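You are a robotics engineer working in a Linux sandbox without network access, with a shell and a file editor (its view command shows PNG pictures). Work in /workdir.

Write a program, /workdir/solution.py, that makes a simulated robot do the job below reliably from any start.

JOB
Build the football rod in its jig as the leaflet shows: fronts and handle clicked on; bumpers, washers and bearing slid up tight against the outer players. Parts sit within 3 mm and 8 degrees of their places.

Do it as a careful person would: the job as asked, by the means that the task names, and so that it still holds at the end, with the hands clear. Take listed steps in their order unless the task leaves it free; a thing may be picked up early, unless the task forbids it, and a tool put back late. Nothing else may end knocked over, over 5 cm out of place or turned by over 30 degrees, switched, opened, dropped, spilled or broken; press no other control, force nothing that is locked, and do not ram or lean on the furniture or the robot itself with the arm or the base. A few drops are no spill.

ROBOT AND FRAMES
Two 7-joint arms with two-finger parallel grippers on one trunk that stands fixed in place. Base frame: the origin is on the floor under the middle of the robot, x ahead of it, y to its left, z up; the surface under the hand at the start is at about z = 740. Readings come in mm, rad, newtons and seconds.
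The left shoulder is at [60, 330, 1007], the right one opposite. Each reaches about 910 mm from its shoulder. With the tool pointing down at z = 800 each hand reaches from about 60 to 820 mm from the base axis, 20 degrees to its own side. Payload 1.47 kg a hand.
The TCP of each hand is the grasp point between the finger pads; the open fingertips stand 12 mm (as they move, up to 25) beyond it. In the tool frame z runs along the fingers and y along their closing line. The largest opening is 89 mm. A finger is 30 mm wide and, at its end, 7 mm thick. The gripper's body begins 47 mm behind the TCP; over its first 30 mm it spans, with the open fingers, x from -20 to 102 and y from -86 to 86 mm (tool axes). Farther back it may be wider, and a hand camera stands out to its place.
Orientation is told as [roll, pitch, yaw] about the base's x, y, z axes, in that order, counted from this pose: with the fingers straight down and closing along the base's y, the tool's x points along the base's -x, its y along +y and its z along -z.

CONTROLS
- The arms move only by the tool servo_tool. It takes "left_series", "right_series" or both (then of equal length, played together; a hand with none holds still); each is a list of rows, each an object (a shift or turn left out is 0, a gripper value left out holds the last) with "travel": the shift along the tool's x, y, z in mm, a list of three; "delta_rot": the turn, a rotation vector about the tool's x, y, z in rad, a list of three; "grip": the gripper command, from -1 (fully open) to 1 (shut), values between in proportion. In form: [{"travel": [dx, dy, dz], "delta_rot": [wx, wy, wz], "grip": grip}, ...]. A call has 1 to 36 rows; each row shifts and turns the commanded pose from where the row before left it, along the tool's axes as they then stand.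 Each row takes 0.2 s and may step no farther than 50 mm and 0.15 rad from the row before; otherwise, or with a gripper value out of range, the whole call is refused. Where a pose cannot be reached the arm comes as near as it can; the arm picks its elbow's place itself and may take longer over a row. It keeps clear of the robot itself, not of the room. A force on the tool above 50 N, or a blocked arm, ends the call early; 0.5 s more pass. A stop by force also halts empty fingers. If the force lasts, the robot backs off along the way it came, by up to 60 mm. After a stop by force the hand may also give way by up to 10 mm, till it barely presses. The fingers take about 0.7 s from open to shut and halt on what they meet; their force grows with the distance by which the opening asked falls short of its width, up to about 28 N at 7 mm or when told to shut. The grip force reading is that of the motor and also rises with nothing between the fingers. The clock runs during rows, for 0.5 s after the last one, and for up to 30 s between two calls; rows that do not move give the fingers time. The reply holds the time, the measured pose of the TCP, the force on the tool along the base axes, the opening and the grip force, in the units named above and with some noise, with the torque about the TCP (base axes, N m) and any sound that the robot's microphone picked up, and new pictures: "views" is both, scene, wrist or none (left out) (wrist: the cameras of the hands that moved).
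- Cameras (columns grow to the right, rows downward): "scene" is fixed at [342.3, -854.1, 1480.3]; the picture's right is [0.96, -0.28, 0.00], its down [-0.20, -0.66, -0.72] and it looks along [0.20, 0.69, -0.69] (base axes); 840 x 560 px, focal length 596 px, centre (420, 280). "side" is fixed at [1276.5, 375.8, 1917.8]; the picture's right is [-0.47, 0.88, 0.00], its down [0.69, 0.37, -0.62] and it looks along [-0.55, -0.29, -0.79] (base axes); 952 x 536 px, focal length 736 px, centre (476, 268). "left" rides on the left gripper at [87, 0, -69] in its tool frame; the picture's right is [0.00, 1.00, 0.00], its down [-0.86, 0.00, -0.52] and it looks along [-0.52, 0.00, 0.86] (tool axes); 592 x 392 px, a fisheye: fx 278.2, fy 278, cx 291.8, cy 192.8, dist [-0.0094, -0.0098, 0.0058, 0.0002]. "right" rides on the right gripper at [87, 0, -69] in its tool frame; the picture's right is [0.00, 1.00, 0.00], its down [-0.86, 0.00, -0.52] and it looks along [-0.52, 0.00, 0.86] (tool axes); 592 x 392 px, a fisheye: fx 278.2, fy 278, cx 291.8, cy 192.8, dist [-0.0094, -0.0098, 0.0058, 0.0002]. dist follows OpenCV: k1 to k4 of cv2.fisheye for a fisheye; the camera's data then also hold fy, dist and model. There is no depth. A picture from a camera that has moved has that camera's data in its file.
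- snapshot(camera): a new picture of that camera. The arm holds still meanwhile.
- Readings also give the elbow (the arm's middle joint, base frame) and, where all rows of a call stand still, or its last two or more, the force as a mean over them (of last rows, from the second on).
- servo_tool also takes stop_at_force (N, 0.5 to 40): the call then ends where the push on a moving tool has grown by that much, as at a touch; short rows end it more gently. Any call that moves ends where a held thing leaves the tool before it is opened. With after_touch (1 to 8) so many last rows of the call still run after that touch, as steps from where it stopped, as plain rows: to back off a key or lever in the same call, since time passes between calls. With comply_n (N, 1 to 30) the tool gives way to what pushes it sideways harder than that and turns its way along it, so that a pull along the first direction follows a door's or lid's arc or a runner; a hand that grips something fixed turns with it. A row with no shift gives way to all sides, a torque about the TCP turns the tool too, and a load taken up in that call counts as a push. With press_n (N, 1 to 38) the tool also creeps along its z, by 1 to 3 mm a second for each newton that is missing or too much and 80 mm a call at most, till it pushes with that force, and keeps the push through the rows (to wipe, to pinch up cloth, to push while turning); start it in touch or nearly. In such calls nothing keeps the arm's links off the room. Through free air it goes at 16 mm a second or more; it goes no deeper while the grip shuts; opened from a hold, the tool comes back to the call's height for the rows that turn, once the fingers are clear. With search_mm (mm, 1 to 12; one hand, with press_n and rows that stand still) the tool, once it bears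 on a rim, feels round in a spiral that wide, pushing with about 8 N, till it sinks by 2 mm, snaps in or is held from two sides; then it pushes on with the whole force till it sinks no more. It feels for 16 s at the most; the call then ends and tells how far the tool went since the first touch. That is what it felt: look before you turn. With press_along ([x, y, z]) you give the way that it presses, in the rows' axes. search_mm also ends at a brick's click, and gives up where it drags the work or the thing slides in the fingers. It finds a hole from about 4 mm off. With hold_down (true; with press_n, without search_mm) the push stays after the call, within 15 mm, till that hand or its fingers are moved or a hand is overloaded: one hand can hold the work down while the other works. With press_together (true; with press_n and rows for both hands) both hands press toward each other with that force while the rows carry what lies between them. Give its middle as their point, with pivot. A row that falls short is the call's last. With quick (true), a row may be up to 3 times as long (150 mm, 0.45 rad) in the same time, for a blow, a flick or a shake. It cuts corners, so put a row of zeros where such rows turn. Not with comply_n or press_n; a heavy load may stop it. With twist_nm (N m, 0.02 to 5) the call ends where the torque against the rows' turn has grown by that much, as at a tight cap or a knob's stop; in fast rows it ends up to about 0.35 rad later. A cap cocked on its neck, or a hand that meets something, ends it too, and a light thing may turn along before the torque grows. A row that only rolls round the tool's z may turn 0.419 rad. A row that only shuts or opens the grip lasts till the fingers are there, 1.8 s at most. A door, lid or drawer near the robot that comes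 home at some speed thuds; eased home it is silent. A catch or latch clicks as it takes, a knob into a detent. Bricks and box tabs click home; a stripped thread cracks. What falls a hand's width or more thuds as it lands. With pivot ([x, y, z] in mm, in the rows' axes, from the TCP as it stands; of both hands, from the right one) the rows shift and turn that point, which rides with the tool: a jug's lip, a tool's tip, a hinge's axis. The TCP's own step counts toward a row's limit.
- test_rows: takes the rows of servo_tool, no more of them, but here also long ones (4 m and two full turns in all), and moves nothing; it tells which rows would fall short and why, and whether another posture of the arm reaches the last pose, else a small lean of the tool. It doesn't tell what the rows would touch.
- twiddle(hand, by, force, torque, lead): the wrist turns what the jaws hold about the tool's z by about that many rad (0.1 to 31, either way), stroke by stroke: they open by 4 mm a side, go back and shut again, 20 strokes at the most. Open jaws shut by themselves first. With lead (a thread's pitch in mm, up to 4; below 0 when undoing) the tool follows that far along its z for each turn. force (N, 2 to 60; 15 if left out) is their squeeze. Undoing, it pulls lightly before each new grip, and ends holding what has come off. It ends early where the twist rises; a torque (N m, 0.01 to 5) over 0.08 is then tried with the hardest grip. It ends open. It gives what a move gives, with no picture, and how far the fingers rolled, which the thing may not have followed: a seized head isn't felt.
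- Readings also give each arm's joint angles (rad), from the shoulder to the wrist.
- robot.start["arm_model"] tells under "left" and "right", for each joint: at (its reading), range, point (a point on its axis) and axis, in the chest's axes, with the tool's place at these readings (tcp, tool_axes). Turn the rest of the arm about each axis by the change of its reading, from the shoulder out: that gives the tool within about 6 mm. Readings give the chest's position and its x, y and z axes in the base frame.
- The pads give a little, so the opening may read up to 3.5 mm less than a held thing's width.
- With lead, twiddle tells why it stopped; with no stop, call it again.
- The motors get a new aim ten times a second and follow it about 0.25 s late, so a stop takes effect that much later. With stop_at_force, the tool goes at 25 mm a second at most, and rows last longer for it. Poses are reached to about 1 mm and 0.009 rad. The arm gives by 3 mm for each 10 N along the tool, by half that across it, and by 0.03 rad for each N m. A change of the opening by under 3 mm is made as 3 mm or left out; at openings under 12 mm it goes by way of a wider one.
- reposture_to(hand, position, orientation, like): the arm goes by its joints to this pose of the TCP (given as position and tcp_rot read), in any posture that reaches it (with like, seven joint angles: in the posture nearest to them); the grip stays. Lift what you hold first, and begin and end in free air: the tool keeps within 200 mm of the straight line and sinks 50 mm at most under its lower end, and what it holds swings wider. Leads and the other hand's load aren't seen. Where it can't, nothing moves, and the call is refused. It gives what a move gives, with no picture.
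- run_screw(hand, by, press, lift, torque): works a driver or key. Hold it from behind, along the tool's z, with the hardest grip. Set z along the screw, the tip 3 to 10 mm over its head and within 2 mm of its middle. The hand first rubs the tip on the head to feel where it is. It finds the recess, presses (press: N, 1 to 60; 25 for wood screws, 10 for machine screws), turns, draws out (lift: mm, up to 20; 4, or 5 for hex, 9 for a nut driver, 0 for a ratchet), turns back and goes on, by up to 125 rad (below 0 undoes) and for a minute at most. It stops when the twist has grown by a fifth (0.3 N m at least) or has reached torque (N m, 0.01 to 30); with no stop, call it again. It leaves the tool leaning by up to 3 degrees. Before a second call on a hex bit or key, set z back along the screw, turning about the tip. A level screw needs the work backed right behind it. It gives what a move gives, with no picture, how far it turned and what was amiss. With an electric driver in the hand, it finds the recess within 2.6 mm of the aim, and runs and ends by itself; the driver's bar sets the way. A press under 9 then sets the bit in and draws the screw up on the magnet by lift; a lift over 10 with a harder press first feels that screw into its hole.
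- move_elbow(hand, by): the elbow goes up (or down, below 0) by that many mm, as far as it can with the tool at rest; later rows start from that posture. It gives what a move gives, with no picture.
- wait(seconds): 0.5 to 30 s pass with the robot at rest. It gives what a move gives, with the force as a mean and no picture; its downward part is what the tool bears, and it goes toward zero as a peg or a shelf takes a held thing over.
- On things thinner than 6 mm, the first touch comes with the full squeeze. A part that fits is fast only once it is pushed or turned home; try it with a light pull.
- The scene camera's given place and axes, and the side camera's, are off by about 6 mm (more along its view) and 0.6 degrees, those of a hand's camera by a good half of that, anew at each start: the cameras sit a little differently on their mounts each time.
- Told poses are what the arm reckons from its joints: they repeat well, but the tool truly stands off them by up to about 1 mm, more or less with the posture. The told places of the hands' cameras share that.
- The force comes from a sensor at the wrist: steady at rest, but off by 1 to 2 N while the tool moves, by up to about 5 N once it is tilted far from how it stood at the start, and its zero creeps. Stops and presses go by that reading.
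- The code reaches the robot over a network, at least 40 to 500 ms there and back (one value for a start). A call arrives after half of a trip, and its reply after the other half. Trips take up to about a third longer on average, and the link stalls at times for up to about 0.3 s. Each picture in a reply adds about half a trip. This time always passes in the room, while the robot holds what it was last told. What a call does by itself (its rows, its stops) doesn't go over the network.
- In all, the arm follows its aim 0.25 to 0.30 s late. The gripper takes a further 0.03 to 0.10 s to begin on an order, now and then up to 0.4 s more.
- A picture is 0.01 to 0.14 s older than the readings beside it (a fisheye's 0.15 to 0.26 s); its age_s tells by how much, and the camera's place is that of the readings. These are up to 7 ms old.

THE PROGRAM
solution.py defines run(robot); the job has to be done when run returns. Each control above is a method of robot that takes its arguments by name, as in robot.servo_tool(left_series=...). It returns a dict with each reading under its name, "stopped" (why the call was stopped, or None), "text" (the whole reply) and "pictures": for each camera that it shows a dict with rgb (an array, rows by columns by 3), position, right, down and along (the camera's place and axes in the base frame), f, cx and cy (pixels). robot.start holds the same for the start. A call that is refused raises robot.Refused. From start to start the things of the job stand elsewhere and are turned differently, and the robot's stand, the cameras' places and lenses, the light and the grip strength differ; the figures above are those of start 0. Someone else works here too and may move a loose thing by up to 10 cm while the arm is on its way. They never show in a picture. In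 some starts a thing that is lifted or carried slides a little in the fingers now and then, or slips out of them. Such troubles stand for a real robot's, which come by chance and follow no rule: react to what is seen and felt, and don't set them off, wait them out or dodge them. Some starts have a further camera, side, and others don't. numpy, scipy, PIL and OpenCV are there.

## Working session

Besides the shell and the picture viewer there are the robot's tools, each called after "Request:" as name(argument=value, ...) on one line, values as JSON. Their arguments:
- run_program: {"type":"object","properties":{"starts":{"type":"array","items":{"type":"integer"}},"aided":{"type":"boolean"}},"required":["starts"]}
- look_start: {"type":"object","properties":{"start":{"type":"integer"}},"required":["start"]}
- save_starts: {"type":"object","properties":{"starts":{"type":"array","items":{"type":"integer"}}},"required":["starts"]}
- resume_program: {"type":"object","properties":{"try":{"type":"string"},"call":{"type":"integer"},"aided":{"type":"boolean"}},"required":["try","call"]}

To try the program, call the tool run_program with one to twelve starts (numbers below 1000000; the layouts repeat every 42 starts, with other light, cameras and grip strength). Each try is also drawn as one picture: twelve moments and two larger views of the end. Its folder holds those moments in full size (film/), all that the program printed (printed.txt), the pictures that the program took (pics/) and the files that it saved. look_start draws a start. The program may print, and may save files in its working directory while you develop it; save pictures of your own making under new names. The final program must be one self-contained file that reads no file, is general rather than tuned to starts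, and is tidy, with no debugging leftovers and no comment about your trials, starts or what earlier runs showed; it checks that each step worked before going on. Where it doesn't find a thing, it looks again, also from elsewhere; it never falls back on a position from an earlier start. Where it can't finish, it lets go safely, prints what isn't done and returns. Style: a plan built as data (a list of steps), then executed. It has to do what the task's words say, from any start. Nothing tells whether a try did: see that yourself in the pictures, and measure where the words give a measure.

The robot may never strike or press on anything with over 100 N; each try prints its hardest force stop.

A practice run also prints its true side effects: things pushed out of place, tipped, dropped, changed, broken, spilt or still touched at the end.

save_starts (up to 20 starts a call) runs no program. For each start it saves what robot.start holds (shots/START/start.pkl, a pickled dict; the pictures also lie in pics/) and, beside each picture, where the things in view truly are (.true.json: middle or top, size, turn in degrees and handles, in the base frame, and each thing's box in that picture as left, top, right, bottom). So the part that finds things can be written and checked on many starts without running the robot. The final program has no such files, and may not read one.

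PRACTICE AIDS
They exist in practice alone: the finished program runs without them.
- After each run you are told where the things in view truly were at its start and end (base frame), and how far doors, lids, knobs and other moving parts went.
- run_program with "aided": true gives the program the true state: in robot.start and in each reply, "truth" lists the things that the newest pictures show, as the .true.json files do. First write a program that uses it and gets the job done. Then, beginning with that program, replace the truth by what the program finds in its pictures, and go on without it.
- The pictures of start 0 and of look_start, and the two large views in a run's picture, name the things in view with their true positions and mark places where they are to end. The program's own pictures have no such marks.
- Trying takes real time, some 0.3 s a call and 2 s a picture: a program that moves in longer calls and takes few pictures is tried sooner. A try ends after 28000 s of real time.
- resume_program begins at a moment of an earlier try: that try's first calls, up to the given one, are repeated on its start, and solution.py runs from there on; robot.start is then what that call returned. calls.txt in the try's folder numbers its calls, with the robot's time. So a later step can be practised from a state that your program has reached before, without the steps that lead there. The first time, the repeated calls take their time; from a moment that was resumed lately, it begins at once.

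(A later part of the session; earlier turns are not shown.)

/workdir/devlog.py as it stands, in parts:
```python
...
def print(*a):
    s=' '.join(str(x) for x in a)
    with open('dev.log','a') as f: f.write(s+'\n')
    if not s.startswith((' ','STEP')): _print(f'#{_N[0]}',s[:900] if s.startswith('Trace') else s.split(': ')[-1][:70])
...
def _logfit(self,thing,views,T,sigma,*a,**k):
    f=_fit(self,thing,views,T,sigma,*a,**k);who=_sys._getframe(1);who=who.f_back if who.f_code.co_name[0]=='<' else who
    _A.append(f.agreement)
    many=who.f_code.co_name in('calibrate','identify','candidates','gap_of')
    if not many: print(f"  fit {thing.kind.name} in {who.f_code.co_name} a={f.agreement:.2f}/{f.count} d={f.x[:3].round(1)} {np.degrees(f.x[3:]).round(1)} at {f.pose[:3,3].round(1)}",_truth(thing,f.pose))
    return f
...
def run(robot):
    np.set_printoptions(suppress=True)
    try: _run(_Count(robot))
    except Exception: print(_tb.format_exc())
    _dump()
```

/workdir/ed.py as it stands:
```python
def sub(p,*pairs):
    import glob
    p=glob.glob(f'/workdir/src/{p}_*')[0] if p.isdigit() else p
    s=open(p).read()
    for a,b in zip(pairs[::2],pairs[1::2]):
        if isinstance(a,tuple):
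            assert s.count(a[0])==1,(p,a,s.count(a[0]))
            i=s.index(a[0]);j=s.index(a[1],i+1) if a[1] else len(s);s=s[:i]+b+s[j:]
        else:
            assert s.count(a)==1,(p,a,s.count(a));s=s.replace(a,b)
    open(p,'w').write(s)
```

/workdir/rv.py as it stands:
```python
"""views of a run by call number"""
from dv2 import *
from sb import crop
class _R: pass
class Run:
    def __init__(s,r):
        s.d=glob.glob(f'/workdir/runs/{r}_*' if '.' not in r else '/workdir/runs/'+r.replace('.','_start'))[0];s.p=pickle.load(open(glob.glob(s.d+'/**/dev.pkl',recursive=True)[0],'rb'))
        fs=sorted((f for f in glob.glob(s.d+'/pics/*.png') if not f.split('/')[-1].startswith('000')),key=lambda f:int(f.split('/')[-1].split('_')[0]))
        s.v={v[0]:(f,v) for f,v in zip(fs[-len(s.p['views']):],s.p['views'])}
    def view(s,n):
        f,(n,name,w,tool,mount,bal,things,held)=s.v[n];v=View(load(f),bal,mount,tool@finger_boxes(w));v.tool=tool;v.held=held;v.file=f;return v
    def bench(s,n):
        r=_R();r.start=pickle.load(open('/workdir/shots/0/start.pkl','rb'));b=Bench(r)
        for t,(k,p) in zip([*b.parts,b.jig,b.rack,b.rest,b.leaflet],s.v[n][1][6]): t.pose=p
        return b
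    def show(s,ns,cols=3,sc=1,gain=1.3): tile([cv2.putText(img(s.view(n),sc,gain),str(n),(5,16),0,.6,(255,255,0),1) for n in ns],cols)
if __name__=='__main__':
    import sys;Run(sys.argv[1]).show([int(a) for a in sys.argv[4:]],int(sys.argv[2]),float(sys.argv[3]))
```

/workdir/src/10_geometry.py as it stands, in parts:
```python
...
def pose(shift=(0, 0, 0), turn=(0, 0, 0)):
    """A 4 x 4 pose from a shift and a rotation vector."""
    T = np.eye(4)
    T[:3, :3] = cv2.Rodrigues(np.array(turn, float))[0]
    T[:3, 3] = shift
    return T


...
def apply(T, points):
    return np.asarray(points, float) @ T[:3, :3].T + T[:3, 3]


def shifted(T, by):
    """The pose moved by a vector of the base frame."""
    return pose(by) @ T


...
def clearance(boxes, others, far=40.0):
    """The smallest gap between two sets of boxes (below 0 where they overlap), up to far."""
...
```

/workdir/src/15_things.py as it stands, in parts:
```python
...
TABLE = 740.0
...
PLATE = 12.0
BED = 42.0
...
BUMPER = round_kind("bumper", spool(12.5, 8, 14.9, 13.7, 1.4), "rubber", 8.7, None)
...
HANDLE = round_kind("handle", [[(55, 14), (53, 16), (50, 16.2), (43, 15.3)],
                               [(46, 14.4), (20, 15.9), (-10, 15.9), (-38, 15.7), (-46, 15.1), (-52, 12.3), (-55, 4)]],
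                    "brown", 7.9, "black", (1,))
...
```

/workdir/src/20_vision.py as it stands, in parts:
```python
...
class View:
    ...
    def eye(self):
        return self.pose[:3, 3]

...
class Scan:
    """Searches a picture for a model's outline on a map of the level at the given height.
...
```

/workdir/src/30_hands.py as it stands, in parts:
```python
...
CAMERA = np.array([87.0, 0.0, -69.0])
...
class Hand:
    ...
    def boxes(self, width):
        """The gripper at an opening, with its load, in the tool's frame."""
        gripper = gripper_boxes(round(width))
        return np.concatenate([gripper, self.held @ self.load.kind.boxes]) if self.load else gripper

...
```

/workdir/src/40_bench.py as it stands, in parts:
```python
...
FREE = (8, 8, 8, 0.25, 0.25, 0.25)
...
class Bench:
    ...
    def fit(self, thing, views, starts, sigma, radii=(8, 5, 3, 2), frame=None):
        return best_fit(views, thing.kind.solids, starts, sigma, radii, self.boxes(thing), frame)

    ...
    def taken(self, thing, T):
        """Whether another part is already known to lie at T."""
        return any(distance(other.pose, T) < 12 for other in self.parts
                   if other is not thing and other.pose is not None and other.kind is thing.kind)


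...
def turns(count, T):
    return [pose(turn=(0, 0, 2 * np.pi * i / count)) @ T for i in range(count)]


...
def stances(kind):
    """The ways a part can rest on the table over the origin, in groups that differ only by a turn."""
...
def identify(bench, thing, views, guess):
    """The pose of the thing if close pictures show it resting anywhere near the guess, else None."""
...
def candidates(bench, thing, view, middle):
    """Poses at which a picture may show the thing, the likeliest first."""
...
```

```bash
cd /workdir && cat src/20_vision.py
```

```text
# ---------------------------------------------------------------- pictures

def white_balance(picture):
    """The colour of the picture's nearly neutral parts, which are mostly the table."""
    rgb = np.asarray(picture["rgb"], np.float32)[::4, ::4].reshape(-1, 3)
    red, _, blue = rgb.T
    neutral = rgb[(rgb.min(1) > 15) & (rgb.max(1) < 245) & (red < 1.6 * blue) & (red > 0.8 * blue)]
    return np.median(neutral / neutral.mean(1, keepdims=True), axis=0) if len(neutral) else np.ones(3, np.float32)


class View:
    """A picture with its lens, the pose of its camera and the boxes of the robot that hide parts of it."""

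    def __init__(self, picture, balance, mount=np.eye(4), blockers=()):
        self.rgb = cv2.GaussianBlur(np.asarray(picture["rgb"], np.float32) / balance, (0, 0), 0.7)
        self.focal = np.array([picture["f"], picture.get("fy", picture["f"])])
        self.centre = np.array([picture["cx"], picture["cy"]])
        self.dist = picture["dist"] if picture.get("model") == "fisheye" else None
        turn = Rotation.from_matrix(np.c_[picture["right"], picture["down"], picture["along"]])
        self.told = pose(picture["position"], turn.as_rotvec())
        self.pose = self.told @ mount
        self.blockers = list(blockers)

    @property
    def eye(self):
        return self.pose[:3, 3]

    def lens(self, q):
        """Pixels of points in the camera's frame."""
        if self.dist is None:
            return self.centre + self.focal * q[..., :2] / np.maximum(q[..., 2:], 1.0)
        r = np.maximum(np.hypot(q[..., 0], q[..., 1]), 1e-9)
        angle = np.arctan2(r, q[..., 2])
        bend = 1 + sum(k * angle ** (2 * i + 2) for i, k in enumerate(self.dist))
        return self.centre + self.focal * q[..., :2] * (angle * bend / r)[..., None]

    def pixels(self, points):
        return self.lens(apply(inverse(self.pose), points))

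    def shows(self, pixels, margin=2):
        size = np.array(self.rgb.shape[1::-1])
        inside = np.all((pixels > margin) & (pixels < size - 1 - margin), axis=-1)
        if self.dist is not None:
            inside &= np.linalg.norm((pixels - self.centre) / self.focal, axis=-1) < 1.03 - margin / self.focal[0]
        return inside

    def sample(self, pixels):
        grid = np.asarray(pixels, np.float32).reshape(len(pixels), -1, 2)
        colours = cv2.remap(self.rgb, grid, None, cv2.INTER_CUBIC, borderMode=cv2.BORDER_REPLICATE)
        return np.maximum(colours, 0).reshape(np.shape(pixels)[:-1] + (3,))

    def hidden(self, points, others=()):
        """Which points of the base frame lie behind the robot's boxes or the other boxes."""
        boxes = np.array([*self.blockers, *others]).reshape(-1, 4, 4)
        back = np.linalg.inv(boxes)
        eye = (back[:, :3, :3] @ self.eye + back[:, :3, 3])[:, None]
        rate = (points - self.eye) @ back[:, :3, :3].swapaxes(1, 2) + 1e-12
        near, far = (-np.sign(rate) - eye) / rate, (np.sign(rate) - eye) / rate
        return np.any((near.max(-1) < np.minimum(far.min(-1), 1)) & (near.max(-1) > 0), axis=0)


def likeness(rgb, colour):
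    """A number that is higher on the named colour than on what lies round it."""
    r, g, b = np.moveaxis(rgb, -1, 0)
    total = r + g + b + 25
    light, red, yellow = np.log(total), (r - g) / total, (g - b) / total
    warmth = red + yellow
    return {"blue": lambda: -3 * warmth,
            "orange": lambda: 3 * red,
            "tan": lambda: 0.4 * light - 5 * np.abs(warmth - 0.12),
            "wood": lambda: -4 * np.abs(warmth - 0.17),
            "white": lambda: light - 3 * np.abs(warmth),
            "black": lambda: -light - 2 * np.abs(warmth),
            "light": lambda: light,
            "warm": lambda: 4 * warmth}[colour]()


def membership(rgb, colour):
    """1 on what is brown, dark grey rubber or else pale (light grey or white), and 0 on other colours."""
    r, g, b = np.moveaxis(rgb, -1, 0)
    total = r + g + b + 25
    red, yellow = (r - g) / total, (g - b) / total
    if colour == "brown":
        limits = [(red - 0.035) / 0.03, (0.2 - red) / 0.04, (red - yellow + 0.03) / 0.03]
    elif colour == "rubber":
        limits = [(0.09 - np.abs(red + yellow)) / 0.04, (120 - total) / 30]
    else:
        limits = 2 * [(0.17 - np.abs(red + yellow - 0.03)) / 0.06, (total - 60) / 50]
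    return np.clip(limits, 0, 1).prod(0)


def contrast(inside, outside, colour):
    """How much an edge looks like the border of that colour.

    Glossy and pale things, and holes in them, may be lighter or darker than what is round them,
    and so may rubber in the shade."""
    if colour not in ("metal", "brown", "pale", "hole", "rubber"):
        return likeness(inside, colour) - likeness(outside, colour)
    change = np.hypot(contrast(inside, outside, "light"), contrast(inside, outside, "warm"))
    if colour == "metal":
        return change
    change = np.minimum(1.6 * change, 1) * membership(outside if colour == "hole" else inside, colour)
    return np.maximum(change, contrast(inside, outside, "black")) if colour == "rubber" else change


def model_edges(view, solids, T, others=(), spacing=3.0):
    """Visible outline points of a model at pose T, in the model's frame, with tangents, normals and colours."""
    eye = apply(inverse(T), view.eye)
    found = []
    for solid in solids:
        if solid.colour:
            per_pixel = np.linalg.norm(np.clip(eye, solid.points.min(0), solid.points.max(0)) - eye) / view.focal[0]
            points, tangents, normals = solid.outline(eye, spacing * per_pixel)
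            found.append((points, tangents, normals, np.full(len(points), solid.colour, object)))
    points, tangents, normals, colours = (np.concatenate(part) for part in zip(*found))
    keep = view.shows(view.pixels(apply(T, points)), 4)
    points, tangents, normals, colours = points[keep], tangents[keep], normals[keep], colours[keep]
    reach = np.linalg.norm(points - eye, axis=1)
    probes = points + np.array([-1.5, -0.3, 0.3, 2.0])[:, None, None] * normals * (reach / view.focal[0])[:, None]
    entries = np.array([solid.entry(eye, probes.reshape(-1, 3)) for solid in solids]).reshape(len(solids), 4, -1)
    depth = (entries.min(0) - 1) * reach
    same = np.isfinite(depth) & (np.array([solid.colour for solid in solids], object)[entries.argmin(0)] == colours)
    keep = same[:2].all(0) & (~same[2:] & (depth[2:] > -3)).all(0)
    keep &= ~view.hidden(apply(T, probes[::3].reshape(-1, 3)), others).reshape(2, -1).any(0)
    return points[keep], tangents[keep], normals[keep], colours[keep]


def match_edges(view, edges, T, radius):
    """Looks across each outline point for its edge: model points, pixels, normals and weights."""
    points, tangents, normals, colours = edges
    at = view.pixels(apply(T, points))
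    along = unit(view.pixels(apply(T, points + 0.1 * tangents)) - at)
    across = along[:, ::-1] * (1, -1)
    across *= np.sign(np.sum(across * (view.pixels(apply(T, points + 0.1 * normals)) - at), 1))[:, None]
    offsets = np.arange(-radius - 2, radius + 2.01, 0.5)
    line = at[:, None] + offsets[:, None] * across[:, None]
    rgb = sum(view.sample(line + side * along[:, None]) for side in (-1, 0, 1)) / 3
    drop = np.zeros((len(points), len(offsets) - 6))
    for colour in set(colours):
        these = colours == colour
        drop[these] = np.clip(contrast(rgb[these, :-6], rgb[these, 6:], colour), 0, 1)
    slope = np.linalg.norm(rgb[:, 2:-4] - rgb[:, 4:-2], axis=-1)
    offsets = offsets[3:-3]
    peak = (slope[:, 1:-1] >= slope[:, :-2]) & (slope[:, 1:-1] > slope[:, 2:])
    score = peak * (drop * np.sqrt(slope))[:, 1:-1] * np.exp(-0.7 * (offsets[1:-1] / radius) ** 2)
    best, rows = score.argmax(1) + 1, np.arange(len(points))
    before, top, after = (slope[rows, best + i] for i in (-1, 0, 1))
    offset = offsets[best] + np.clip(0.25 * (after - before) / np.maximum(2 * top - before - after, 1e-6), -0.3, 0.3)
    weight = np.clip((drop[rows, best] - 0.06) / 0.3, 0, 1) * np.clip(top / 5, 0, 1) * (score.max(1) > 0)
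    return points, at + offset[:, None] * across, across, weight


class Fit:
    """Fits a model's outline to pictures.

    place(x, view) gives the model's pose in the camera's frame for the parameters x, which start
    at zero and are expected within sigma. agreement is the share of the outline that was found;
    in all_round every direction of the outline counts alike, so that a straight edge earns little."""

    def __init__(self, views, solids, place, sigma, radii=(8, 5, 3, 2), others=()):
        sigma = np.asarray(sigma, float)
        x = np.zeros(len(sigma))
        self.x, self.agreement, self.all_round, self.count = x, 0.0, 0.0, 0
        for radius in radii:
            matches = []
            for view in views:
                T = view.pose @ place(x, view)
                edges = model_edges(view, solids, T, others)
                if len(edges[0]):
                    matches.append((view, *match_edges(view, edges, T, radius)))
            if not matches:
                return
            weight = np.concatenate([match[4] for match in matches])

            def misses(x):
                return np.concatenate([np.sum((view.lens(apply(place(x, view), points)) - pixels) * across, 1)
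                                       for view, points, pixels, across, _ in matches])

            miss = misses(x)
            slopes = np.array([(misses(x + 1e-3 * s) - miss) * 1e3 for s in np.diag(sigma)]).T
            for scale in radius * np.array([0.6, 0.4, 0.25, 0.25]):
                w = 0.5 * weight / (1 + (miss / scale) ** 2) ** 2
                normal = slopes.T @ (w[:, None] * slopes) + np.eye(len(x))
                x = x - sigma * np.linalg.solve(normal, slopes.T @ (w * miss) + x / sigma)
                miss = misses(x)
        self.matches, self.miss = matches, miss
        self.x, self.count = x, len(weight)
        found = ((weight > 0.2) & (np.abs(miss) < 1.2)) * min(self.count / 25, 1)
        rarity = np.concatenate([1 / np.sum(np.clip(match[3] @ match[3].T, 0, 1) ** 8, 1) for match in matches])
        self.agreement, self.all_round = found.mean(), np.average(found, weights=rarity)


def fit_pose(views, solids, T, sigma, radii=(8, 5, 3, 2), others=(), frame=None):
    """Fits a model near the pose T. sigma holds shifts along and turns about the axes of frame (or of T)."""
    middle = T if frame is None else frame
    local = inverse(middle) @ T
    fit = Fit(views, solids, lambda x, view: inverse(view.pose) @ middle @ pose(x[:3], x[3:]) @ local,
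              np.maximum(sigma, 1e-6), radii, others)
    fit.pose = middle @ pose(fit.x[:3], fit.x[3:]) @ local
    return fit


def best_fit(views, solids, starts, *arguments):
    """The best of the fits from one pose or several."""
    return max((fit_pose(views, solids, T, *arguments) for T in np.reshape(starts, (-1, 4, 4))),
               key=lambda fit: fit.agreement)


class Scan:
    """Searches a picture for a model's outline on a map of the level at the given height.

    What lies behind the masks (boxes) counts as unseen."""

    PITCH, CELL, WAYS = 1.5, 48, 16

    def __init__(self, view, middle, reach, height, size, masks=()):
        self.view, self.height, self.maps = view, height, {}
        self.border = int(1.3 * size / self.PITCH) + 30
        self.cells = np.ceil(2 * np.array(reach) / self.PITCH / self.CELL).astype(int)
        shape = self.cells * self.CELL + 2 * self.border
        self.origin = np.array(middle[:2]) - shape * self.PITCH / 2
        grid = np.moveaxis(np.indices(shape), 0, -1) * self.PITCH + self.origin
        pixels = view.pixels(np.dstack([grid, np.full(shape, height)]))
        self.rgb, self.seen = cv2.GaussianBlur(view.sample(pixels), (0, 0), 0.6), view.shows(pixels).astype(np.uint8)
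        for mask in (*masks, *view.blockers):
            points = box_corners([mask])
            if points[:, 2].max() < view.eye[2] - 10:
                cv2.fillConvexPoly(self.seen, cv2.convexHull(self.on_map(points)[:, ::-1].astype(np.int32)), 0)

    def edge_map(self, colour, way):
        if (colour, way) not in self.maps:
            step = 1.6 * np.array([np.sin(2 * np.pi * way / self.WAYS), np.cos(2 * np.pi * way / self.WAYS)])
            outside, inside = (cv2.warpAffine(self.rgb, np.c_[np.eye(2), s], self.rgb.shape[1::-1])
                               for s in (-step, step))
            strength = np.clip((contrast(inside, outside, colour) - 0.05) / 0.25, 0, 1).astype(np.float32) * self.seen
            spread = cv2.GaussianBlur(cv2.dilate(strength, np.ones((2, 2))), (0, 0), 0.8)
            self.maps[colour, way] = spread.astype(np.float16)
        return self.maps[colour, way]

    def on_map(self, points):
        eye = self.view.eye
        level = eye + (points - eye) * ((self.height - eye[2]) / (points[:, 2] - eye[2]))[:, None]
        return (level[:, :2] - self.origin) / self.PITCH

    def run(self, solids, stances, colour=None):
        """The best (score, pose) of each cell that shows the colour. Stances are poses over the origin."""
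        found, half = [], self.CELL // 2
        for cell in np.ndindex(*self.cells):
            i, j = self.border + half + self.CELL * np.array(cell)
            window = np.s_[i - half - 6:i + half + 6, j - half - 6:j + half + 6]
            if np.sum(self.seen[window] * (likeness(self.rgb[window], colour) > 0.5 if colour else 1)) >= 25:
                place = (*(self.origin + self.PITCH * np.array([i, j])), 0)
                results = [self.try_stance(solids, shifted(T, place)) for T in stances]
                found.append(max(results, key=lambda result: result[0]))
        return sorted(found, key=lambda result: -result[0])

    def try_stance(self, solids, T):
        points, tangents, normals, colours = model_edges(self.view, solids, T, spacing=5.0)
        at = self.on_map(apply(T, points))
        across = (self.on_map(apply(T, points + tangents)) - at)[:, ::-1] * (1, -1)
        across *= np.sign(np.sum(across * (self.on_map(apply(T, points + normals)) - at), 1))[:, None]
        ways = np.round(np.arctan2(across[:, 1], across[:, 0]) * self.WAYS / (2 * np.pi)).astype(int) % self.WAYS
        total = np.zeros((self.CELL, self.CELL), np.float32)
        for (i, j), colour, way in zip(np.round(at).astype(int) - self.CELL // 2, colours, ways):
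            window = self.edge_map(colour, way)[max(i, 0):i + self.CELL, max(j, 0):j + self.CELL]
            if window.shape == total.shape:
                total += window
        best = np.array(np.unravel_index(total.argmax(), total.shape)) - self.CELL // 2
        return total.max() / max(len(points) + 5, 20), shifted(T, (*(self.PITCH * best), 0))


def striped(view, T):
    """Whether the player at T shows the stripes of a front."""
    along, across = np.meshgrid(np.arange(-2, 27, 2.0), np.arange(-11, 11.1, 1.0))
    chest = view.sample(view.pixels(apply(T, np.dstack([along, across, np.full_like(along, HALF)]))))
    orange = np.median(likeness(chest, "orange"), axis=1)
    return max(orange[:8].min(), orange[-8:].min()) < 0.55 * orange[9:14].mean()


def find_hole(view, rod, y, reach=10.0):
    """How clearly a hole shows near y on the rod, how far along from y it is, and how far it is rolled from the top.

    The reflections on the rod run along it, so only the rim of a hole changes the picture along the rod."""
    step, radius = 0.25, 2.7
    eye = apply(inverse(rod), view.eye)
    rolls = np.arctan2(eye[0], eye[2]) + np.arange(-1.2, 1.2, step / ROD_RADIUS)
    shifts = np.arange(-reach - 5, reach + 5, step)
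    roll, shift = np.meshgrid(rolls, shifts)
    surface = np.dstack([ROD_RADIUS * np.sin(roll), y + shift, ROD_RADIUS * np.cos(roll)])
    skin = view.sample(view.pixels(apply(rod, surface)))
    change = np.zeros(roll.shape, np.float32)
    change[2:-2] = np.tanh(contrast(skin[4:], skin[:-4], "metal") / 0.35)
    across, along = step * (np.indices((33, 33))[::-1] - 16)
    off = np.hypot(ROD_RADIUS * np.sin(across / ROD_RADIUS), along)
    rim = np.exp(-((off - radius) / 0.4) ** 2) * np.abs(along)
    score = cv2.filter2D(change - np.median(change, axis=0), -1, rim / rim.sum(), borderType=cv2.BORDER_CONSTANT)
    i, j = np.unravel_index(score.argmax(), score.shape)
    return score[i, j], shifts[i], rolls[j]


def bare_from(view, rod, y):
    """Whether something on the rod ends at y, and the rod is bare from there outward."""
    across, out = np.meshgrid(np.arange(-6, 6.1, 0.5), np.arange(-1.75, 9.8, 0.25))
    surface = np.dstack([across, y + np.sign(y) * out, np.sqrt(ROD_RADIUS ** 2 - across ** 2)])
    skin = view.sample(view.pixels(apply(rod, surface)))
    change = np.tanh(contrast(skin[6:], skin[:-6], "metal") / 0.35).mean(1)
    return change[:9].max() > 0.45 > change[15:].max()
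```

```bash
cd /workdir && cat > m76.py <<'EOF'
from rv import *
r=Run('035.127');b=r.bench(260);views=[r.view(258),r.view(260)]
thing=[t for t in b.fittings if t.kind is BUMPER and t.pose is None][0]
guess=candidates(r.bench(256),thing,r.view(256),np.array([725.6,-210]))[0];print(guess.round(2))
kind,room=thing.kind,b.room(thing)
print(identify(b,thing,views,guess))
starts = [guess @ pose(turn=tilt * X) for tilt in (0, -0.7, 0.7)]
for rise, view in product((0, PLATE), views):
    masks = () if rise else b.boxes(thing, among=b.parts)
    scan = Scan(view, guess[:3, 3], (35, 35), TABLE + rise + 12, 60, masks)
    starts += [T for group in stances(kind) for _, T in scan.run(kind.solids, [shifted(T, rise * Z) for T in group])]
fits=[b.fit(thing,views,T,FREE,(12,8,5,3,2,2)) for T in starts]
for T,f in zip(starts,fits):
    print(T[:3,3].round(),T[:3,1].round(2),'->',f.pose[:3,3].round(1),f.pose[:3,1].round(2),round(f.agreement,2),round(f.all_round,2),f.count,round(clearance(f.pose@kind.boxes,room,7),1))
EOF
python m76.py
```

```text
[[ 8.7000e-01 -3.3000e-01 -3.7000e-01  7.3058e+02]
 [ 5.0000e-01  5.8000e-01  6.5000e-01 -1.5435e+02]
 [-0.0000e+00 -7.5000e-01  6.7000e-01  7.5982e+02]
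 [ 0.0000e+00  0.0000e+00  0.0000e+00  1.0000e+00]]
[[-9.99598968e-01  2.07276858e-02  1.92941824e-02  7.25862116e+02]
 [-2.07205985e-02 -9.99785144e-01  5.67190233e-04 -1.58974612e+02]
 [ 1.93017935e-02  1.67175764e-04  9.99813689e-01  7.62819015e+02]
 [ 0.00000000e+00  0.00000000e+00  0.00000000e+00  1.00000000e+00]]
[ 731. -154.  760.] [-0.33  0.58 -0.75] -> [ 726.6 -155.1  756.3] [-0.11  0.59 -0.8 ] 0.46 0.46 118 -11.4
[ 731. -154.  760.] [-0.02  0.03 -1.  ] -> [ 726.8 -158.3  758.9] [ 0.1  -0.09 -0.99] 0.44 0.41 118 -3.6
[ 731. -154.  760.] [-0.5   0.86 -0.14] -> [ 728.5 -155.6  758.6] [-0.54  0.84  0.  ] 0.29 0.32 107 -4.6
[ 729. -157.  755.] [ 1. -0.  0.] -> [ 725.4 -159.2  762.2] [ 0.99  0.13 -0.05] 0.46 0.47 134 -1.6
[ 725. -156.  752.] [ 0.  0. -1.] -> [ 726.6 -158.3  758.6] [ 0.09 -0.09 -0.99] 0.49 0.45 117 -3.7
[ 731. -156.  758.] [-0.33  0.57 -0.75] -> [ 726.8 -155.2  755.8] [-0.14  0.62 -0.77] 0.45 0.47 117 -12.1
[ 725. -154.  755.] [ 0.26 -0.97  0.  ] -> [ 725.8 -158.4  761.9] [ 0.   -1.   -0.05] 0.7 0.72 119 -1.9
[ 725. -154.  752.] [ 0.  0. -1.] -> [ 726.3 -158.3  758.6] [ 0.08 -0.1  -0.99] 0.48 0.44 120 -3.8
[ 725. -156.  758.] [ 0.33 -0.57 -0.75] -> [ 725.4 -155.1  755.7] [ 0.05 -0.67 -0.74] 0.54 0.53 122 -12.5
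[ 735. -156.  767.] [-0. -1.  0.] -> [ 730.8 -157.9  761.2] [ 0.02 -1.   -0.08] 0.34 0.35 112 -2.8
[ 731. -156.  764.] [ 0.  0. -1.] -> [ 726.3 -160.   765.3] [ 0.1   0.1  -0.99] 0.41 0.41 127 2.8
[ 732. -156.  770.] [-0.66  0.   -0.75] -> [ 725.  -157.   759.5] [-0.62  0.06 -0.79] 0.45 0.45 121 -8.0
[ 726. -159.  767.] [-0.97 -0.26  0.  ] -> [ 726.3 -159.6  766.5] [-0.99 -0.12 -0.02] 0.46 0.43 140 3.0
[ 725. -159.  764.] [ 0.  0. -1.] -> [ 726.2 -160.2  765.6] [ 0.1   0.09 -0.99] 0.41 0.41 131 3.2
[ 725. -160.  770.] [-0.   -0.66 -0.75] -> [ 726.3 -158.9  766.9] [-0.08 -0.8  -0.59] 0.4 0.37 140 -1.0
```

```bash
cd /workdir && nproc && cat dv2.py | head -30; ls runs | tr '\n' ' ' | cut -c1-3000; grep -c "examine:" runs/*/dev.log | grep -v ":0" | tr '\n' ' '
```

```text
2
from dv import load,save,truth,glob,json,pickle
import glob as _g
for f in sorted(_g.glob('/workdir/src/[0-9]*.py')): exec(compile(open(f).read(),f,'exec'))
def draw(view,fit,s=2,gain=1.4):
    im=cv2.resize(np.clip(view.rgb*gain,0,255).astype(np.uint8),None,fx=s,fy=s,interpolation=cv2.INTER_CUBIC);k=0
    for v,pts,pix,acr,w in fit.matches:
        m=fit.miss[k:k+len(w)];k+=len(w)
        if v is view:
            for p,ww,mm in zip(pix+acr*m[:,None],w,m):
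                cv2.circle(im,tuple(int(q) for q in (p+.5)*s),1 if s>2 else 0,(0,255,0) if ww>.3 and abs(mm)<1 else (255,0,255),-1)
    return im
ML,MR=np.load('/workdir/tmp/M0l.npy'),np.load('/workdir/tmp/M0r.npy')
def V0(run,n):
    f=glob.glob(f'/workdir/runs/{run}_start0/pics/{n:03d}_*.png')[0];p=load(f);return View(p,white_balance(load(f"/workdir/shots/0/pics/000_{f.split("_")[-1]}")),ML if 'left' in f else MR if 'right' in f else np.eye(4))
def grid(v,cx,cy,z,hx,hy,s=6,step=10,gain=1.8):
    A,B=np.meshgrid(np.arange(hx,-hx,-1/s),np.arange(hy,-hy,-1/s),indexing='ij')
    im=np.clip(v.sample(v.pixels(np.stack([cx+A,cy+B,np.full_like(A,z)],-1)))*gain,0,255).astype(np.uint8)
    for a in np.arange(-hx//step*step+step,hx,step): im[int((hx-a)*s),::4]=(255,0,0) if a==0 else (255,255,0)
    for b in np.arange(-hy//step*step+step,hy,step): im[::4,int((hy-b)*s)]=(255,0,0) if b==0 else (255,255,0)
    return im
def tile(ims,cols,f='/workdir/tmp/a.png'):
    h=max(i.shape[0] for i in ims)+3;w=max(i.shape[1] for i in ims)+3
    ims=[cv2.copyMakeBorder(np.ascontiguousarray(i),0,h-i.shape[0],0,w-i.shape[1],0) for i in ims]
    while len(ims)%cols: ims.append(np.zeros_like(ims[0]))
    save(f,np.vstack([np.hstack(ims[i:i+cols]) for i in range(0,len(ims),cols)]))
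CAM=pose((87,0,-69));CAM[:3,:3]=np.array([[0,1,0],[-.8556,0,-.5177],[-.5177,0,.8556]]).T
def VW(run,n,w):
    v=V0(run,n);v.tool=v.told@inverse(CAM);v.blockers=list(v.tool@finger_boxes(w));return v
def wire(im,v,boxes,s,col=(0,255,255)):
    for B in boxes:
002_start1 003_start0 004_start0 005_start0 006_start0 007_start1 008_start0 009_start0 010_start0 011_start0 012_start0 013_start1 014_start1 015_start3 015_start4 015_start5 016_start3 016_start4 016_start5 016_start7 017_start4 018_start4 019_start12 019_start2 019_start4 019_start6 020_start1 020_start10 020_start11 020_start12 020_start13 020_start3 020_start8 020_start9 021_start0 021_start1 021_start12 021_start6 021_start8 021_start9 022_start10 022_start11 022_start13 022_start14 022_start15 022_start16 022_start17 022_start18 023_start11 024_start3 024_start4 024_start5 024_start6 024_start7 024_start9 025_start10 025_start11 025_start3 025_start5 025_start6 025_start7 026_start10 026_start11 026_start3 026_start6 026_start7 027_start10 027_start11 027_start13 027_start15 027_start17 027_start18 027_start19 027_start2 028_start45 028_start46 028_start47 028_start49 028_start52 028_start53 028_start55 028_start56 028_start57 028_start58 028_start59 028_start61 029_start57 030_start57 031_start57 032_start101 032_start102 032_start84 032_start85 032_start86 032_start87 032_start90 032_start92 032_start93 032_start94 032_start96 032_start99 033_start126 033_start129 033_start131 033_start133 033_start137 033_start139 033_start143 033_start145 033_start85 033_start90 033_start92 033_start93 034_start129 035_start126 035_start127 035_start128 035_start130 035_start132 035_start134 035_start135 035_start136 035_start138 035_start140 035_start141 035_start142 036_start141 
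runs/016_start3/dev.log:1 runs/016_start5/dev.log:1 runs/016_start7/dev.log:5 runs/019_start12/dev.log:5 runs/019_start2/dev.log:5 runs/019_start6/dev.log:165 runs/021_start0/dev.log:5 runs/021_start1/dev.log:4 runs/021_start12/dev.log:6 runs/021_start6/dev.log:1 runs/021_start8/dev.log:129 runs/021_start9/dev.log:1 runs/022_start10/dev.log:15 runs/022_start11/dev.log:2 runs/022_start13/dev.log:64 runs/022_start14/dev.log:37 runs/022_start15/dev.log:22 runs/022_start16/dev.log:10 runs/022_start17/dev.log:98 runs/022_start18/dev.log:58 runs/024_start5/dev.log:1 runs/024_start7/dev.log:4 runs/024_start9/dev.log:1 runs/025_start10/dev.log:1 runs/025_start7/dev.log:1 runs/026_start10/dev.log:1 runs/026_start3/dev.log:1 runs/027_start10/dev.log:34 runs/027_start11/dev.log:9 runs/027_start13/dev.log:65 runs/027_start15/dev.log:97 runs/027_start17/dev.log:54 runs/027_start18/dev.log:11 runs/027_start19/dev.log:27 runs/027_start2/dev.log:12 runs/028_start46/dev.log:4 runs/028_start47/dev.log:1 runs/028_start49/dev.log:2 runs/028_start52/dev.log:1 runs/028_start55/dev.log:1 runs/028_start56/dev.log:1 runs/028_start57/dev.log:59 runs/028_start58/dev.log:1 runs/028_start61/dev.log:5 runs/032_start102/dev.log:6 runs/032_start84/dev.log:4 runs/032_start86/dev.log:1 runs/032_start90/dev.log:1 runs/032_start93/dev.log:6 runs/032_start96/dev.log:5 runs/032_start99/dev.log:5 runs/033_start126/dev.log:3 runs/033_start129/dev.log:2 runs/033_start133/dev.log:2 runs/033_start137/dev.log:2 runs/033_start139/dev.log:1 runs/033_start143/dev.log:1 runs/033_start90/dev.log:1 runs/033_start92/dev.log:1 runs/033_start93/dev.log:2 runs/035_start126/dev.log:4 runs/035_start127/dev.log:13 runs/035_start128/dev.log:1 runs/035_start132/dev.log:1 runs/035_start134/dev.log:6 runs/035_start135/dev.log:3 runs/035_start136/dev.log:6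 runs/035_start138/dev.log:4 runs/035_start140/dev.log:1 runs/035_start141/dev.log:12 runs/036_start141/dev.log:1 
```

```bash
cd /workdir && cat > m77.py <<'EOF'
from rv import *
import re,sys,random
def trial(b,thing,views,guess):
    kind, room = thing.kind, b.room(thing)
    starts = [guess @ pose(turn=tilt * X) for tilt in (0, -0.7, 0.7)]
    near_tall = clearance(guess @ kind.boxes, b.boxes(among=[b.jig, b.rod]), 70) < 70
    for rise, view in product((0, PLATE, 30, BED + 8)[:4 if near_tall else 2], views):
        masks = () if rise else b.boxes(thing, among=b.parts)
        scan = Scan(view, guess[:3, 3], (35, 35), TABLE + rise + 12, 60, masks)
        starts += [T for group in stances(kind) for _, T in scan.run(kind.solids, [shifted(T, rise * Z) for T in group])]
    def good(starts):
        fits = [b.fit(thing, views, T, FREE, (12, 8, 5, 3, 2, 2)) for T in starts]
        return [fit for fit in fits if fit.count > 40 and -15 < clearance(fit.pose @ kind.boxes, room, 7) < 7 and not b.taken(thing, fit.pose)]
    sc=lambda fit: fit.all_round - 20 / fit.count
    fits=good(starts)
    if not fits: return None,None
    best=max(fits,key=sc)
    more=good([shifted(T,best.pose[:3,3]-T[:3,3]+(0,0,0)) for T in stances(kind)[0][:12:2]+stances(kind)[1]])
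    return best,max(more+[best],key=sc)
for name in sys.argv[1:]:
    r=Run(name);looks=[];n=0
    for l in open(r.d+'/dev.log'):
        m=re.match(r'  look #(\d+) \w+ by look_at/examine',l)
        if m: looks.append(int(m[1]))
        if l.startswith('  examine:'):
            if len(looks)==2 and n<14:
                n+=1;b=r.bench(looks[1]);ts=[t for t in b.fittings if t.pose is None]
                if ts and ts[0].kind is not HANDLE:
                    views=[r.view(k) for k in looks];p=apply(views[0].tool,CAMERA-170*np.array([.34,0,-.94]))
                    T=random.choice(stances(ts[0].kind)[random.randrange(3)]);T=shifted(T,p-T[:3,3])
                    o,nw=trial(b,ts[0],views,T)
                    f=lambda x:'-' if x is None else f"{x.all_round-20/x.count:.2f} {x.pose[:3,3].round()} {x.pose[2,1]:.1f}"
                    print(name,looks[0],ts[0].kind.name,'online',l[11:45].strip(),'| old',f(o),'| new',f(nw) if nw is not o else '=',flush=True)
            looks=[]
EOF
(python m77.py 035.126 035.127 035.128 035.132 035.134 035.135 035.136 035.138 035.140 033.126 033.133 033.137 033.139 > tmp/m77a.txt 2>&1 &) ; python m77.py 032.102 032.84 032.86 032.93 032.96 032.99 028.46 028.49 028.57 028.61 027.15 > tmp/m77b.txt 2>&1; sleep 20; cat tmp/m77a.txt tmp/m77b.txt | cut -c1-170
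```

```text
035.127 258 bumper online False (3s) | old 0.60 [ 726. -159.  762.] -0.0 | new 0.61 [ 726. -159.  762.] -0.0
035.127 262 bumper online False (3s) | old 0.05 [772. -70. 759.] -0.7 | new 0.18 [772. -70. 750.] 0.2
035.127 266 bumper online False (2s) | old 0.09 [ 728. -189.  773.] -0.7 | new 0.12 [ 728. -186.  770.] -0.0
035.127 277 bumper online False (4s) | old 0.12 [ 638. -116.  786.] -0.5 | new 0.14 [ 638. -116.  781.] -0.0
035.127 288 bumper online False (2s) | old 0.06 [ 654. -399.  756.] -0.8 | new =
035.127 321 bumper online False (3s) | old 0.05 [535. 200. 811.] -0.6 | new =
035.127 352 bumper online False (2s) | old 0.20 [ 443. -693.  752.] -1.0 | new =
035.127 356 bumper online False (3s) | old -0.01 [ 539. -490.  804.] -0.7 | new 0.01 [ 539. -489.  812.] 0.0
035.127 364 bumper online False (2s) | old 0.13 [ 397. -686.  745.] -1.0 | new 0.23 [ 396. -686.  742.] -0.1
035.127 368 bumper online False (2s) | old 0.21 [ 415. -692.  748.] -1.0 | new 0.21 [ 420. -692.  757.] 0.0
035.127 378 bumper online False (2s) | old -0.00 [ 775. -300.  757.] -0.1 | new -0.00 [ 776. -297.  758.] -0.1
035.127 390 bumper online False (4s) | old 0.11 [ 641. -122.  801.] -0.5 | new =
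035.127 400 bumper online bumper at [ 726.  -159.   762.8] x | old 0.68 [ 726. -159.  763.] -0.0 | new 0.70 [ 726. -159.  763.] 0.0
035.128 254 bumper online bumper at [352.8  40.3 754.7] x[-0 | old 0.85 [353.  40. 754.] -0.0 | new 0.85 [353.  40. 754.] -0.0
035.132 277 bumper online bumper at [402.6  23.9 754.8] x[0. | old 0.84 [402.  24. 754.] 0.0 | new 0.84 [402.  24. 754.] 0.0
035.134 280 bumper online bumper at [735.  -65.2 762.9] x[-1 | old 0.53 [734. -65. 760.] -0.0 | new =
035.134 375 washer online washer at [ 551.3 -419.6  742. ] x | old 0.77 [ 551. -419.  742.] -1.0 | new =
035.134 401 washer online washer at [ 630.7 -361.5  742. ] x | old 0.74 [ 631. -361.  741.] -1.0 | new =
035.134 429 washer online washer at [ 577.6 -460.9  742. ] x | old 0.76 [ 577. -461.  741.] -1.0 | new =
035.135 270 bumper online bumper at [402.9  39.4 754.8] x[ 0 | old 0.84 [402.  40. 753.] -0.0 | new 0.85 [402.  40. 753.] 0.0
035.135 286 bumper online bumper at [403.7  43.5 754.8] x[-0 | old 0.85 [403.  43. 754.] -0.0 | new =
035.136 289 bumper online bumper at [464.5 238.9 754.8] x[ 0 | old 0.85 [465. 239. 755.] -0.0 | new 0.85 [465. 239. 755.] -0.0
035.136 314 bumper online bumper at [528.1 294.  754.8] x[-0 | old 0.84 [528. 294. 754.] -0.0 | new 0.84 [528. 294. 754.] 0.0
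035.136 369 bumper online bumper at [ 630.6 -276.6  754.9] x | old 0.82 [ 631. -277.  755.] 0.0 | new 0.83 [ 631. -277.  755.] -0.0
035.138 294 bumper online bumper at [403.4  63.6 754.9] x[ 0 | old 0.85 [403.  64. 755.] -0.0 | new 0.85 [403.  64. 755.] -0.0
035.138 383 washer online washer at [402.8  67.5 755.8] x[ 0 | old 0.68 [403.  68. 756.] -0.0 | new =
033.126 307 washer online washer at [653.9 123.8 748.7] x[-0 | old 0.73 [654. 124. 748.] -0.9 | new =
033.126 364 washer online washer at [ 714.4 -453.9  742. ] x | old 0.75 [ 714. -454.  742.] -1.0 | new =
033.126 390 washer online washer at [ 715.8 -476.2  742. ] x | old 0.80 [ 716. -476.  742.] -1.0 | new =
033.139 273 bumper online bumper at [402.3  39.8 754.8] x[ 0 | old 0.84 [402.  40. 755.] 0.0 | new 0.85 [402.  40. 755.] -0.0
032.102 265 bumper online bumper at [577.7 336.2 754.9] x[ 0 | old 0.56 [578. 337. 753.] -0.2 | new 0.74 [578. 336. 755.] -0.0
032.102 332 bumper online bumper at [401.   40.7 754.8] x[0. | old 0.85 [401.  41. 755.] -0.0 | new =
032.102 494 washer online washer at [418.3  35.6 742.1] x[1. | old 0.72 [418.  36. 741.] -1.0 | new =
032.86 259 bumper online bumper at [352.   40.5 754.8] x[0. | old 0.85 [352.  41. 755.] -0.0 | new 0.85 [352.  41. 755.] -0.0
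032.93 335 bumper online bumper at [402.1  39.2 755. ] x[-0 | old 0.85 [402.  39. 755.] -0.0 | new 0.85 [402.  39. 755.] -0.0
032.93 503 washer online washer at [422.5  44.5 742.1] x[1. | old 0.69 [423.  44. 743.] -1.0 | new =
032.96 303 bumper online bumper at [432.4  64.1 752.4] x[ 1 | old 0.84 [432.  64. 752.] -1.0 | new 0.84 [432.  64. 752.] -1.0
032.96 322 bumper online bumper at [421.4 -24.1 752.3] x[1. | old 0.85 [421. -24. 751.] -1.0 | new =
032.96 371 bumper online bumper at [ 565.3 -391.3  754.7] x | old 0.86 [ 565. -391.  754.] -0.0 | new 0.86 [ 565. -391.  754.] 0.0
032.96 480 washer online washer at [402.5  65.2 755.7] x[-0 | old 0.65 [402.  65. 755.] -0.0 | new =
032.99 302 bumper online bumper at [401.7  39.6 754.9] x[ 0 | old 0.85 [402.  40. 755.] 0.0 | new =
032.99 319 bumper online bumper at [403.   29.7 754.8] x[ 0 | old 0.85 [403.  30. 754.] 0.0 | new =
028.46 471 bearing online bearing at [ 649.7 -550.4  758.7] | old 0.63 [ 650. -551.  759.] -0.0 | new =
028.49 274 bumper online bumper at [ 537.5 -530.5  755.1] x | old 0.84 [ 537. -531.  752.] 0.0 | new =
028.57 264 bumper online bumper at [400.6  40.  754.9] x[-0 | old 0.85 [400.  40. 754.] 0.0 | new 0.85 [400.  40. 755.] 0.0
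028.57 464 bearing online bearing at [398.4  53.8 758.6] x[ | old 0.63 [397.  54. 757.] 0.1 | new 0.63 [397.  54. 757.] 0.1
028.57 535 bearing online False (3s) | old 0.15 [ 557. -584.  767.] 0.3 | new 0.19 [ 557. -584.  767.] 0.3
028.57 541 bearing online False (3s) | old 0.18 [ 519. -590.  759.] -0.6 | new 0.21 [ 520. -595.  754.] 0.2
028.57 545 bearing online False (5s) | old 0.41 [ 581. -393.  756.] -0.1 | new 0.46 [ 581. -393.  756.] -0.1
028.57 551 bearing online False (7s) | old 0.33 [ 581. -393.  756.] 0.1 | new =
028.57 555 bearing online False (7s) | old 0.18 [ 620. -219.  797.] 0.2 | new 0.20 [ 621. -220.  795.] 0.1
028.57 571 bearing online False (6s) | old 0.18 [ 637. -148.  808.] -0.0 | new =
028.57 578 bearing online False (6s) | old 0.28 [ 623. -167.  816.] -0.5 | new 0.35 [ 626. -165.  814.] -0.0
028.57 594 bearing online False (7s) | old 0.15 [710.  62. 771.] -0.7 | new 0.17 [707.  61. 773.] 0.4
028.57 598 bearing online False (7s) | old 0.17 [709. -19. 774.] -0.0 | new 0.18 [709. -19. 774.] 0.0
028.57 604 bearing online False (4s) | old 0.16 [742. 127. 765.] -1.0 | new 0.17 [745. 132. 751.] -0.2
028.57 610 bearing online False (4s) | old - | new =
028.57 618 bearing online False (3s) | old 0.21 [ 229. -116.  754.] -1.0 | new =
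028.61 391 washer online washer at [756.  -96.7 755.8] x[-0 | old 0.73 [756. -97. 752.] -0.0 | new =
```

```bash
cd /workdir && python - <<'EOF'
from ed import sub
sub('40',
'''    kind, room = thing.kind, bench.room(thing)
    starts = [guess @ pose(turn=tilt * X) for tilt in (0, -0.7, 0.7)]
''','''    kind, room = thing.kind, bench.room(thing)

    def credit(fit):
        resting = fit.count > 40 and -15 < clearance(fit.pose @ kind.boxes, room, 7) < 7
        return fit.all_round - 20 / fit.count if resting and not bench.taken(thing, fit.pose) else -1

    def best_from(starts):
        return max((bench.fit(thing, views, T, FREE, (12, 8, 5, 3, 2, 2)) for T in starts), key=credit)

    starts = [guess @ pose(turn=tilt * X) for tilt in (0, -0.7, 0.7)]
''',
'''    fits = [bench.fit(thing, views, T, FREE, (12, 8, 5, 3, 2, 2)) for T in starts]
    fits = [fit for fit in fits if fit.count > 40 and -15 < clearance(fit.pose @ kind.boxes, room, 7) < 7
            and not bench.taken(thing, fit.pose)]
    best = max(fits, key=lambda fit: fit.all_round - 20 / fit.count, default=None)
    if best is None or best.all_round - 20 / best.count < 0.45:
        return None
''','''    best = best_from(starts)
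    if thing in bench.fittings:
        best = max(best, best_from(pose(best.pose[:3, 3]) @ turns(12, np.eye(4))), key=credit)
    if credit(best) < 0.45:
        return None
''')
EOF
sed -i "s/many=who.f_code.co_name in('calibrate','identify','candidates','gap_of')/many=who.f_code.co_name in('calibrate','identify','best_from','candidates','gap_of')/" devlog.py
cat > m76.py <<'EOF'
from rv import *
import random,time
for name,a,c in (('035.127',258,260),('032.102',265,267),('035.134',375,377),('035.127',262,264)):
  r=Run(name);b=r.bench(c);views=[r.view(a),r.view(c)];thing=[t for t in b.fittings if t.pose is None][0]
  p=apply(views[0].tool,CAMERA-170*np.array([.34,0,-.94]))
  for i in range(6):
    T=random.choice(stances(thing.kind)[random.randrange(3)]);T=shifted(T,p-T[:3,3]+np.random.uniform(-2,2,3));t=time.time()
    P=identify(b,thing,views,T);print(name,a,None if P is None else (P[:3,3].round(1),P[:3,1].round(2)),round(time.time()-t))
EOF
python m76.py
```

```text
035.127 258 (array([ 725.8, -159. ,  762.8]), array([-0.02,  1.  , -0.  ])) 3
035.127 258 (array([ 725.9, -159. ,  762.8]), array([-0.02,  1.  , -0.  ])) 3
035.127 258 (array([ 725.9, -159. ,  762.8]), array([-0.02,  1.  , -0.  ])) 3
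035.127 258 (array([ 725.9, -159. ,  762.8]), array([-0.02,  1.  , -0.  ])) 3
035.127 258 (array([ 725.9, -159. ,  762.8]), array([-0.02,  1.  , -0.  ])) 3
035.127 258 (array([ 725.8, -159. ,  762.8]), array([-0.02,  1.  , -0.  ])) 3
032.102 265 (array([577.7, 336.2, 754.8]), array([0.78, 0.62, 0.  ])) 5
032.102 265 (array([577.7, 336.2, 754.9]), array([-0.78, -0.62, -0.  ])) 5
032.102 265 (array([577.7, 336.2, 754.9]), array([0.79, 0.62, 0.  ])) 5
032.102 265 (array([577.7, 336.2, 754.9]), array([0.78, 0.62, 0.  ])) 5
032.102 265 (array([577.7, 336.2, 754.9]), array([-0.78, -0.62, -0.  ])) 5
032.102 265 (array([577.7, 336.2, 754.9]), array([0.78, 0.62, 0.  ])) 5
035.134 375 (array([ 551.3, -419.6,  742. ]), array([ 0., -0., -1.])) 4
035.134 375 (array([ 551.2, -419.5,  742. ]), array([ 0., -0., -1.])) 4
035.134 375 (array([ 551.3, -419.6,  742. ]), array([ 0., -0., -1.])) 4
035.134 375 (array([ 551.3, -419.6,  742. ]), array([ 0., -0., -1.])) 4
035.134 375 (array([ 551.2, -419.6,  742. ]), array([ 0., -0., -1.])) 4
035.134 375 (array([ 551.2, -419.6,  742. ]), array([ 0., -0., -1.])) 4
035.127 262 None 3
035.127 262 None 3
035.127 262 None 3
035.127 262 None 3
035.127 262 None 3
035.127 262 None 3
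```

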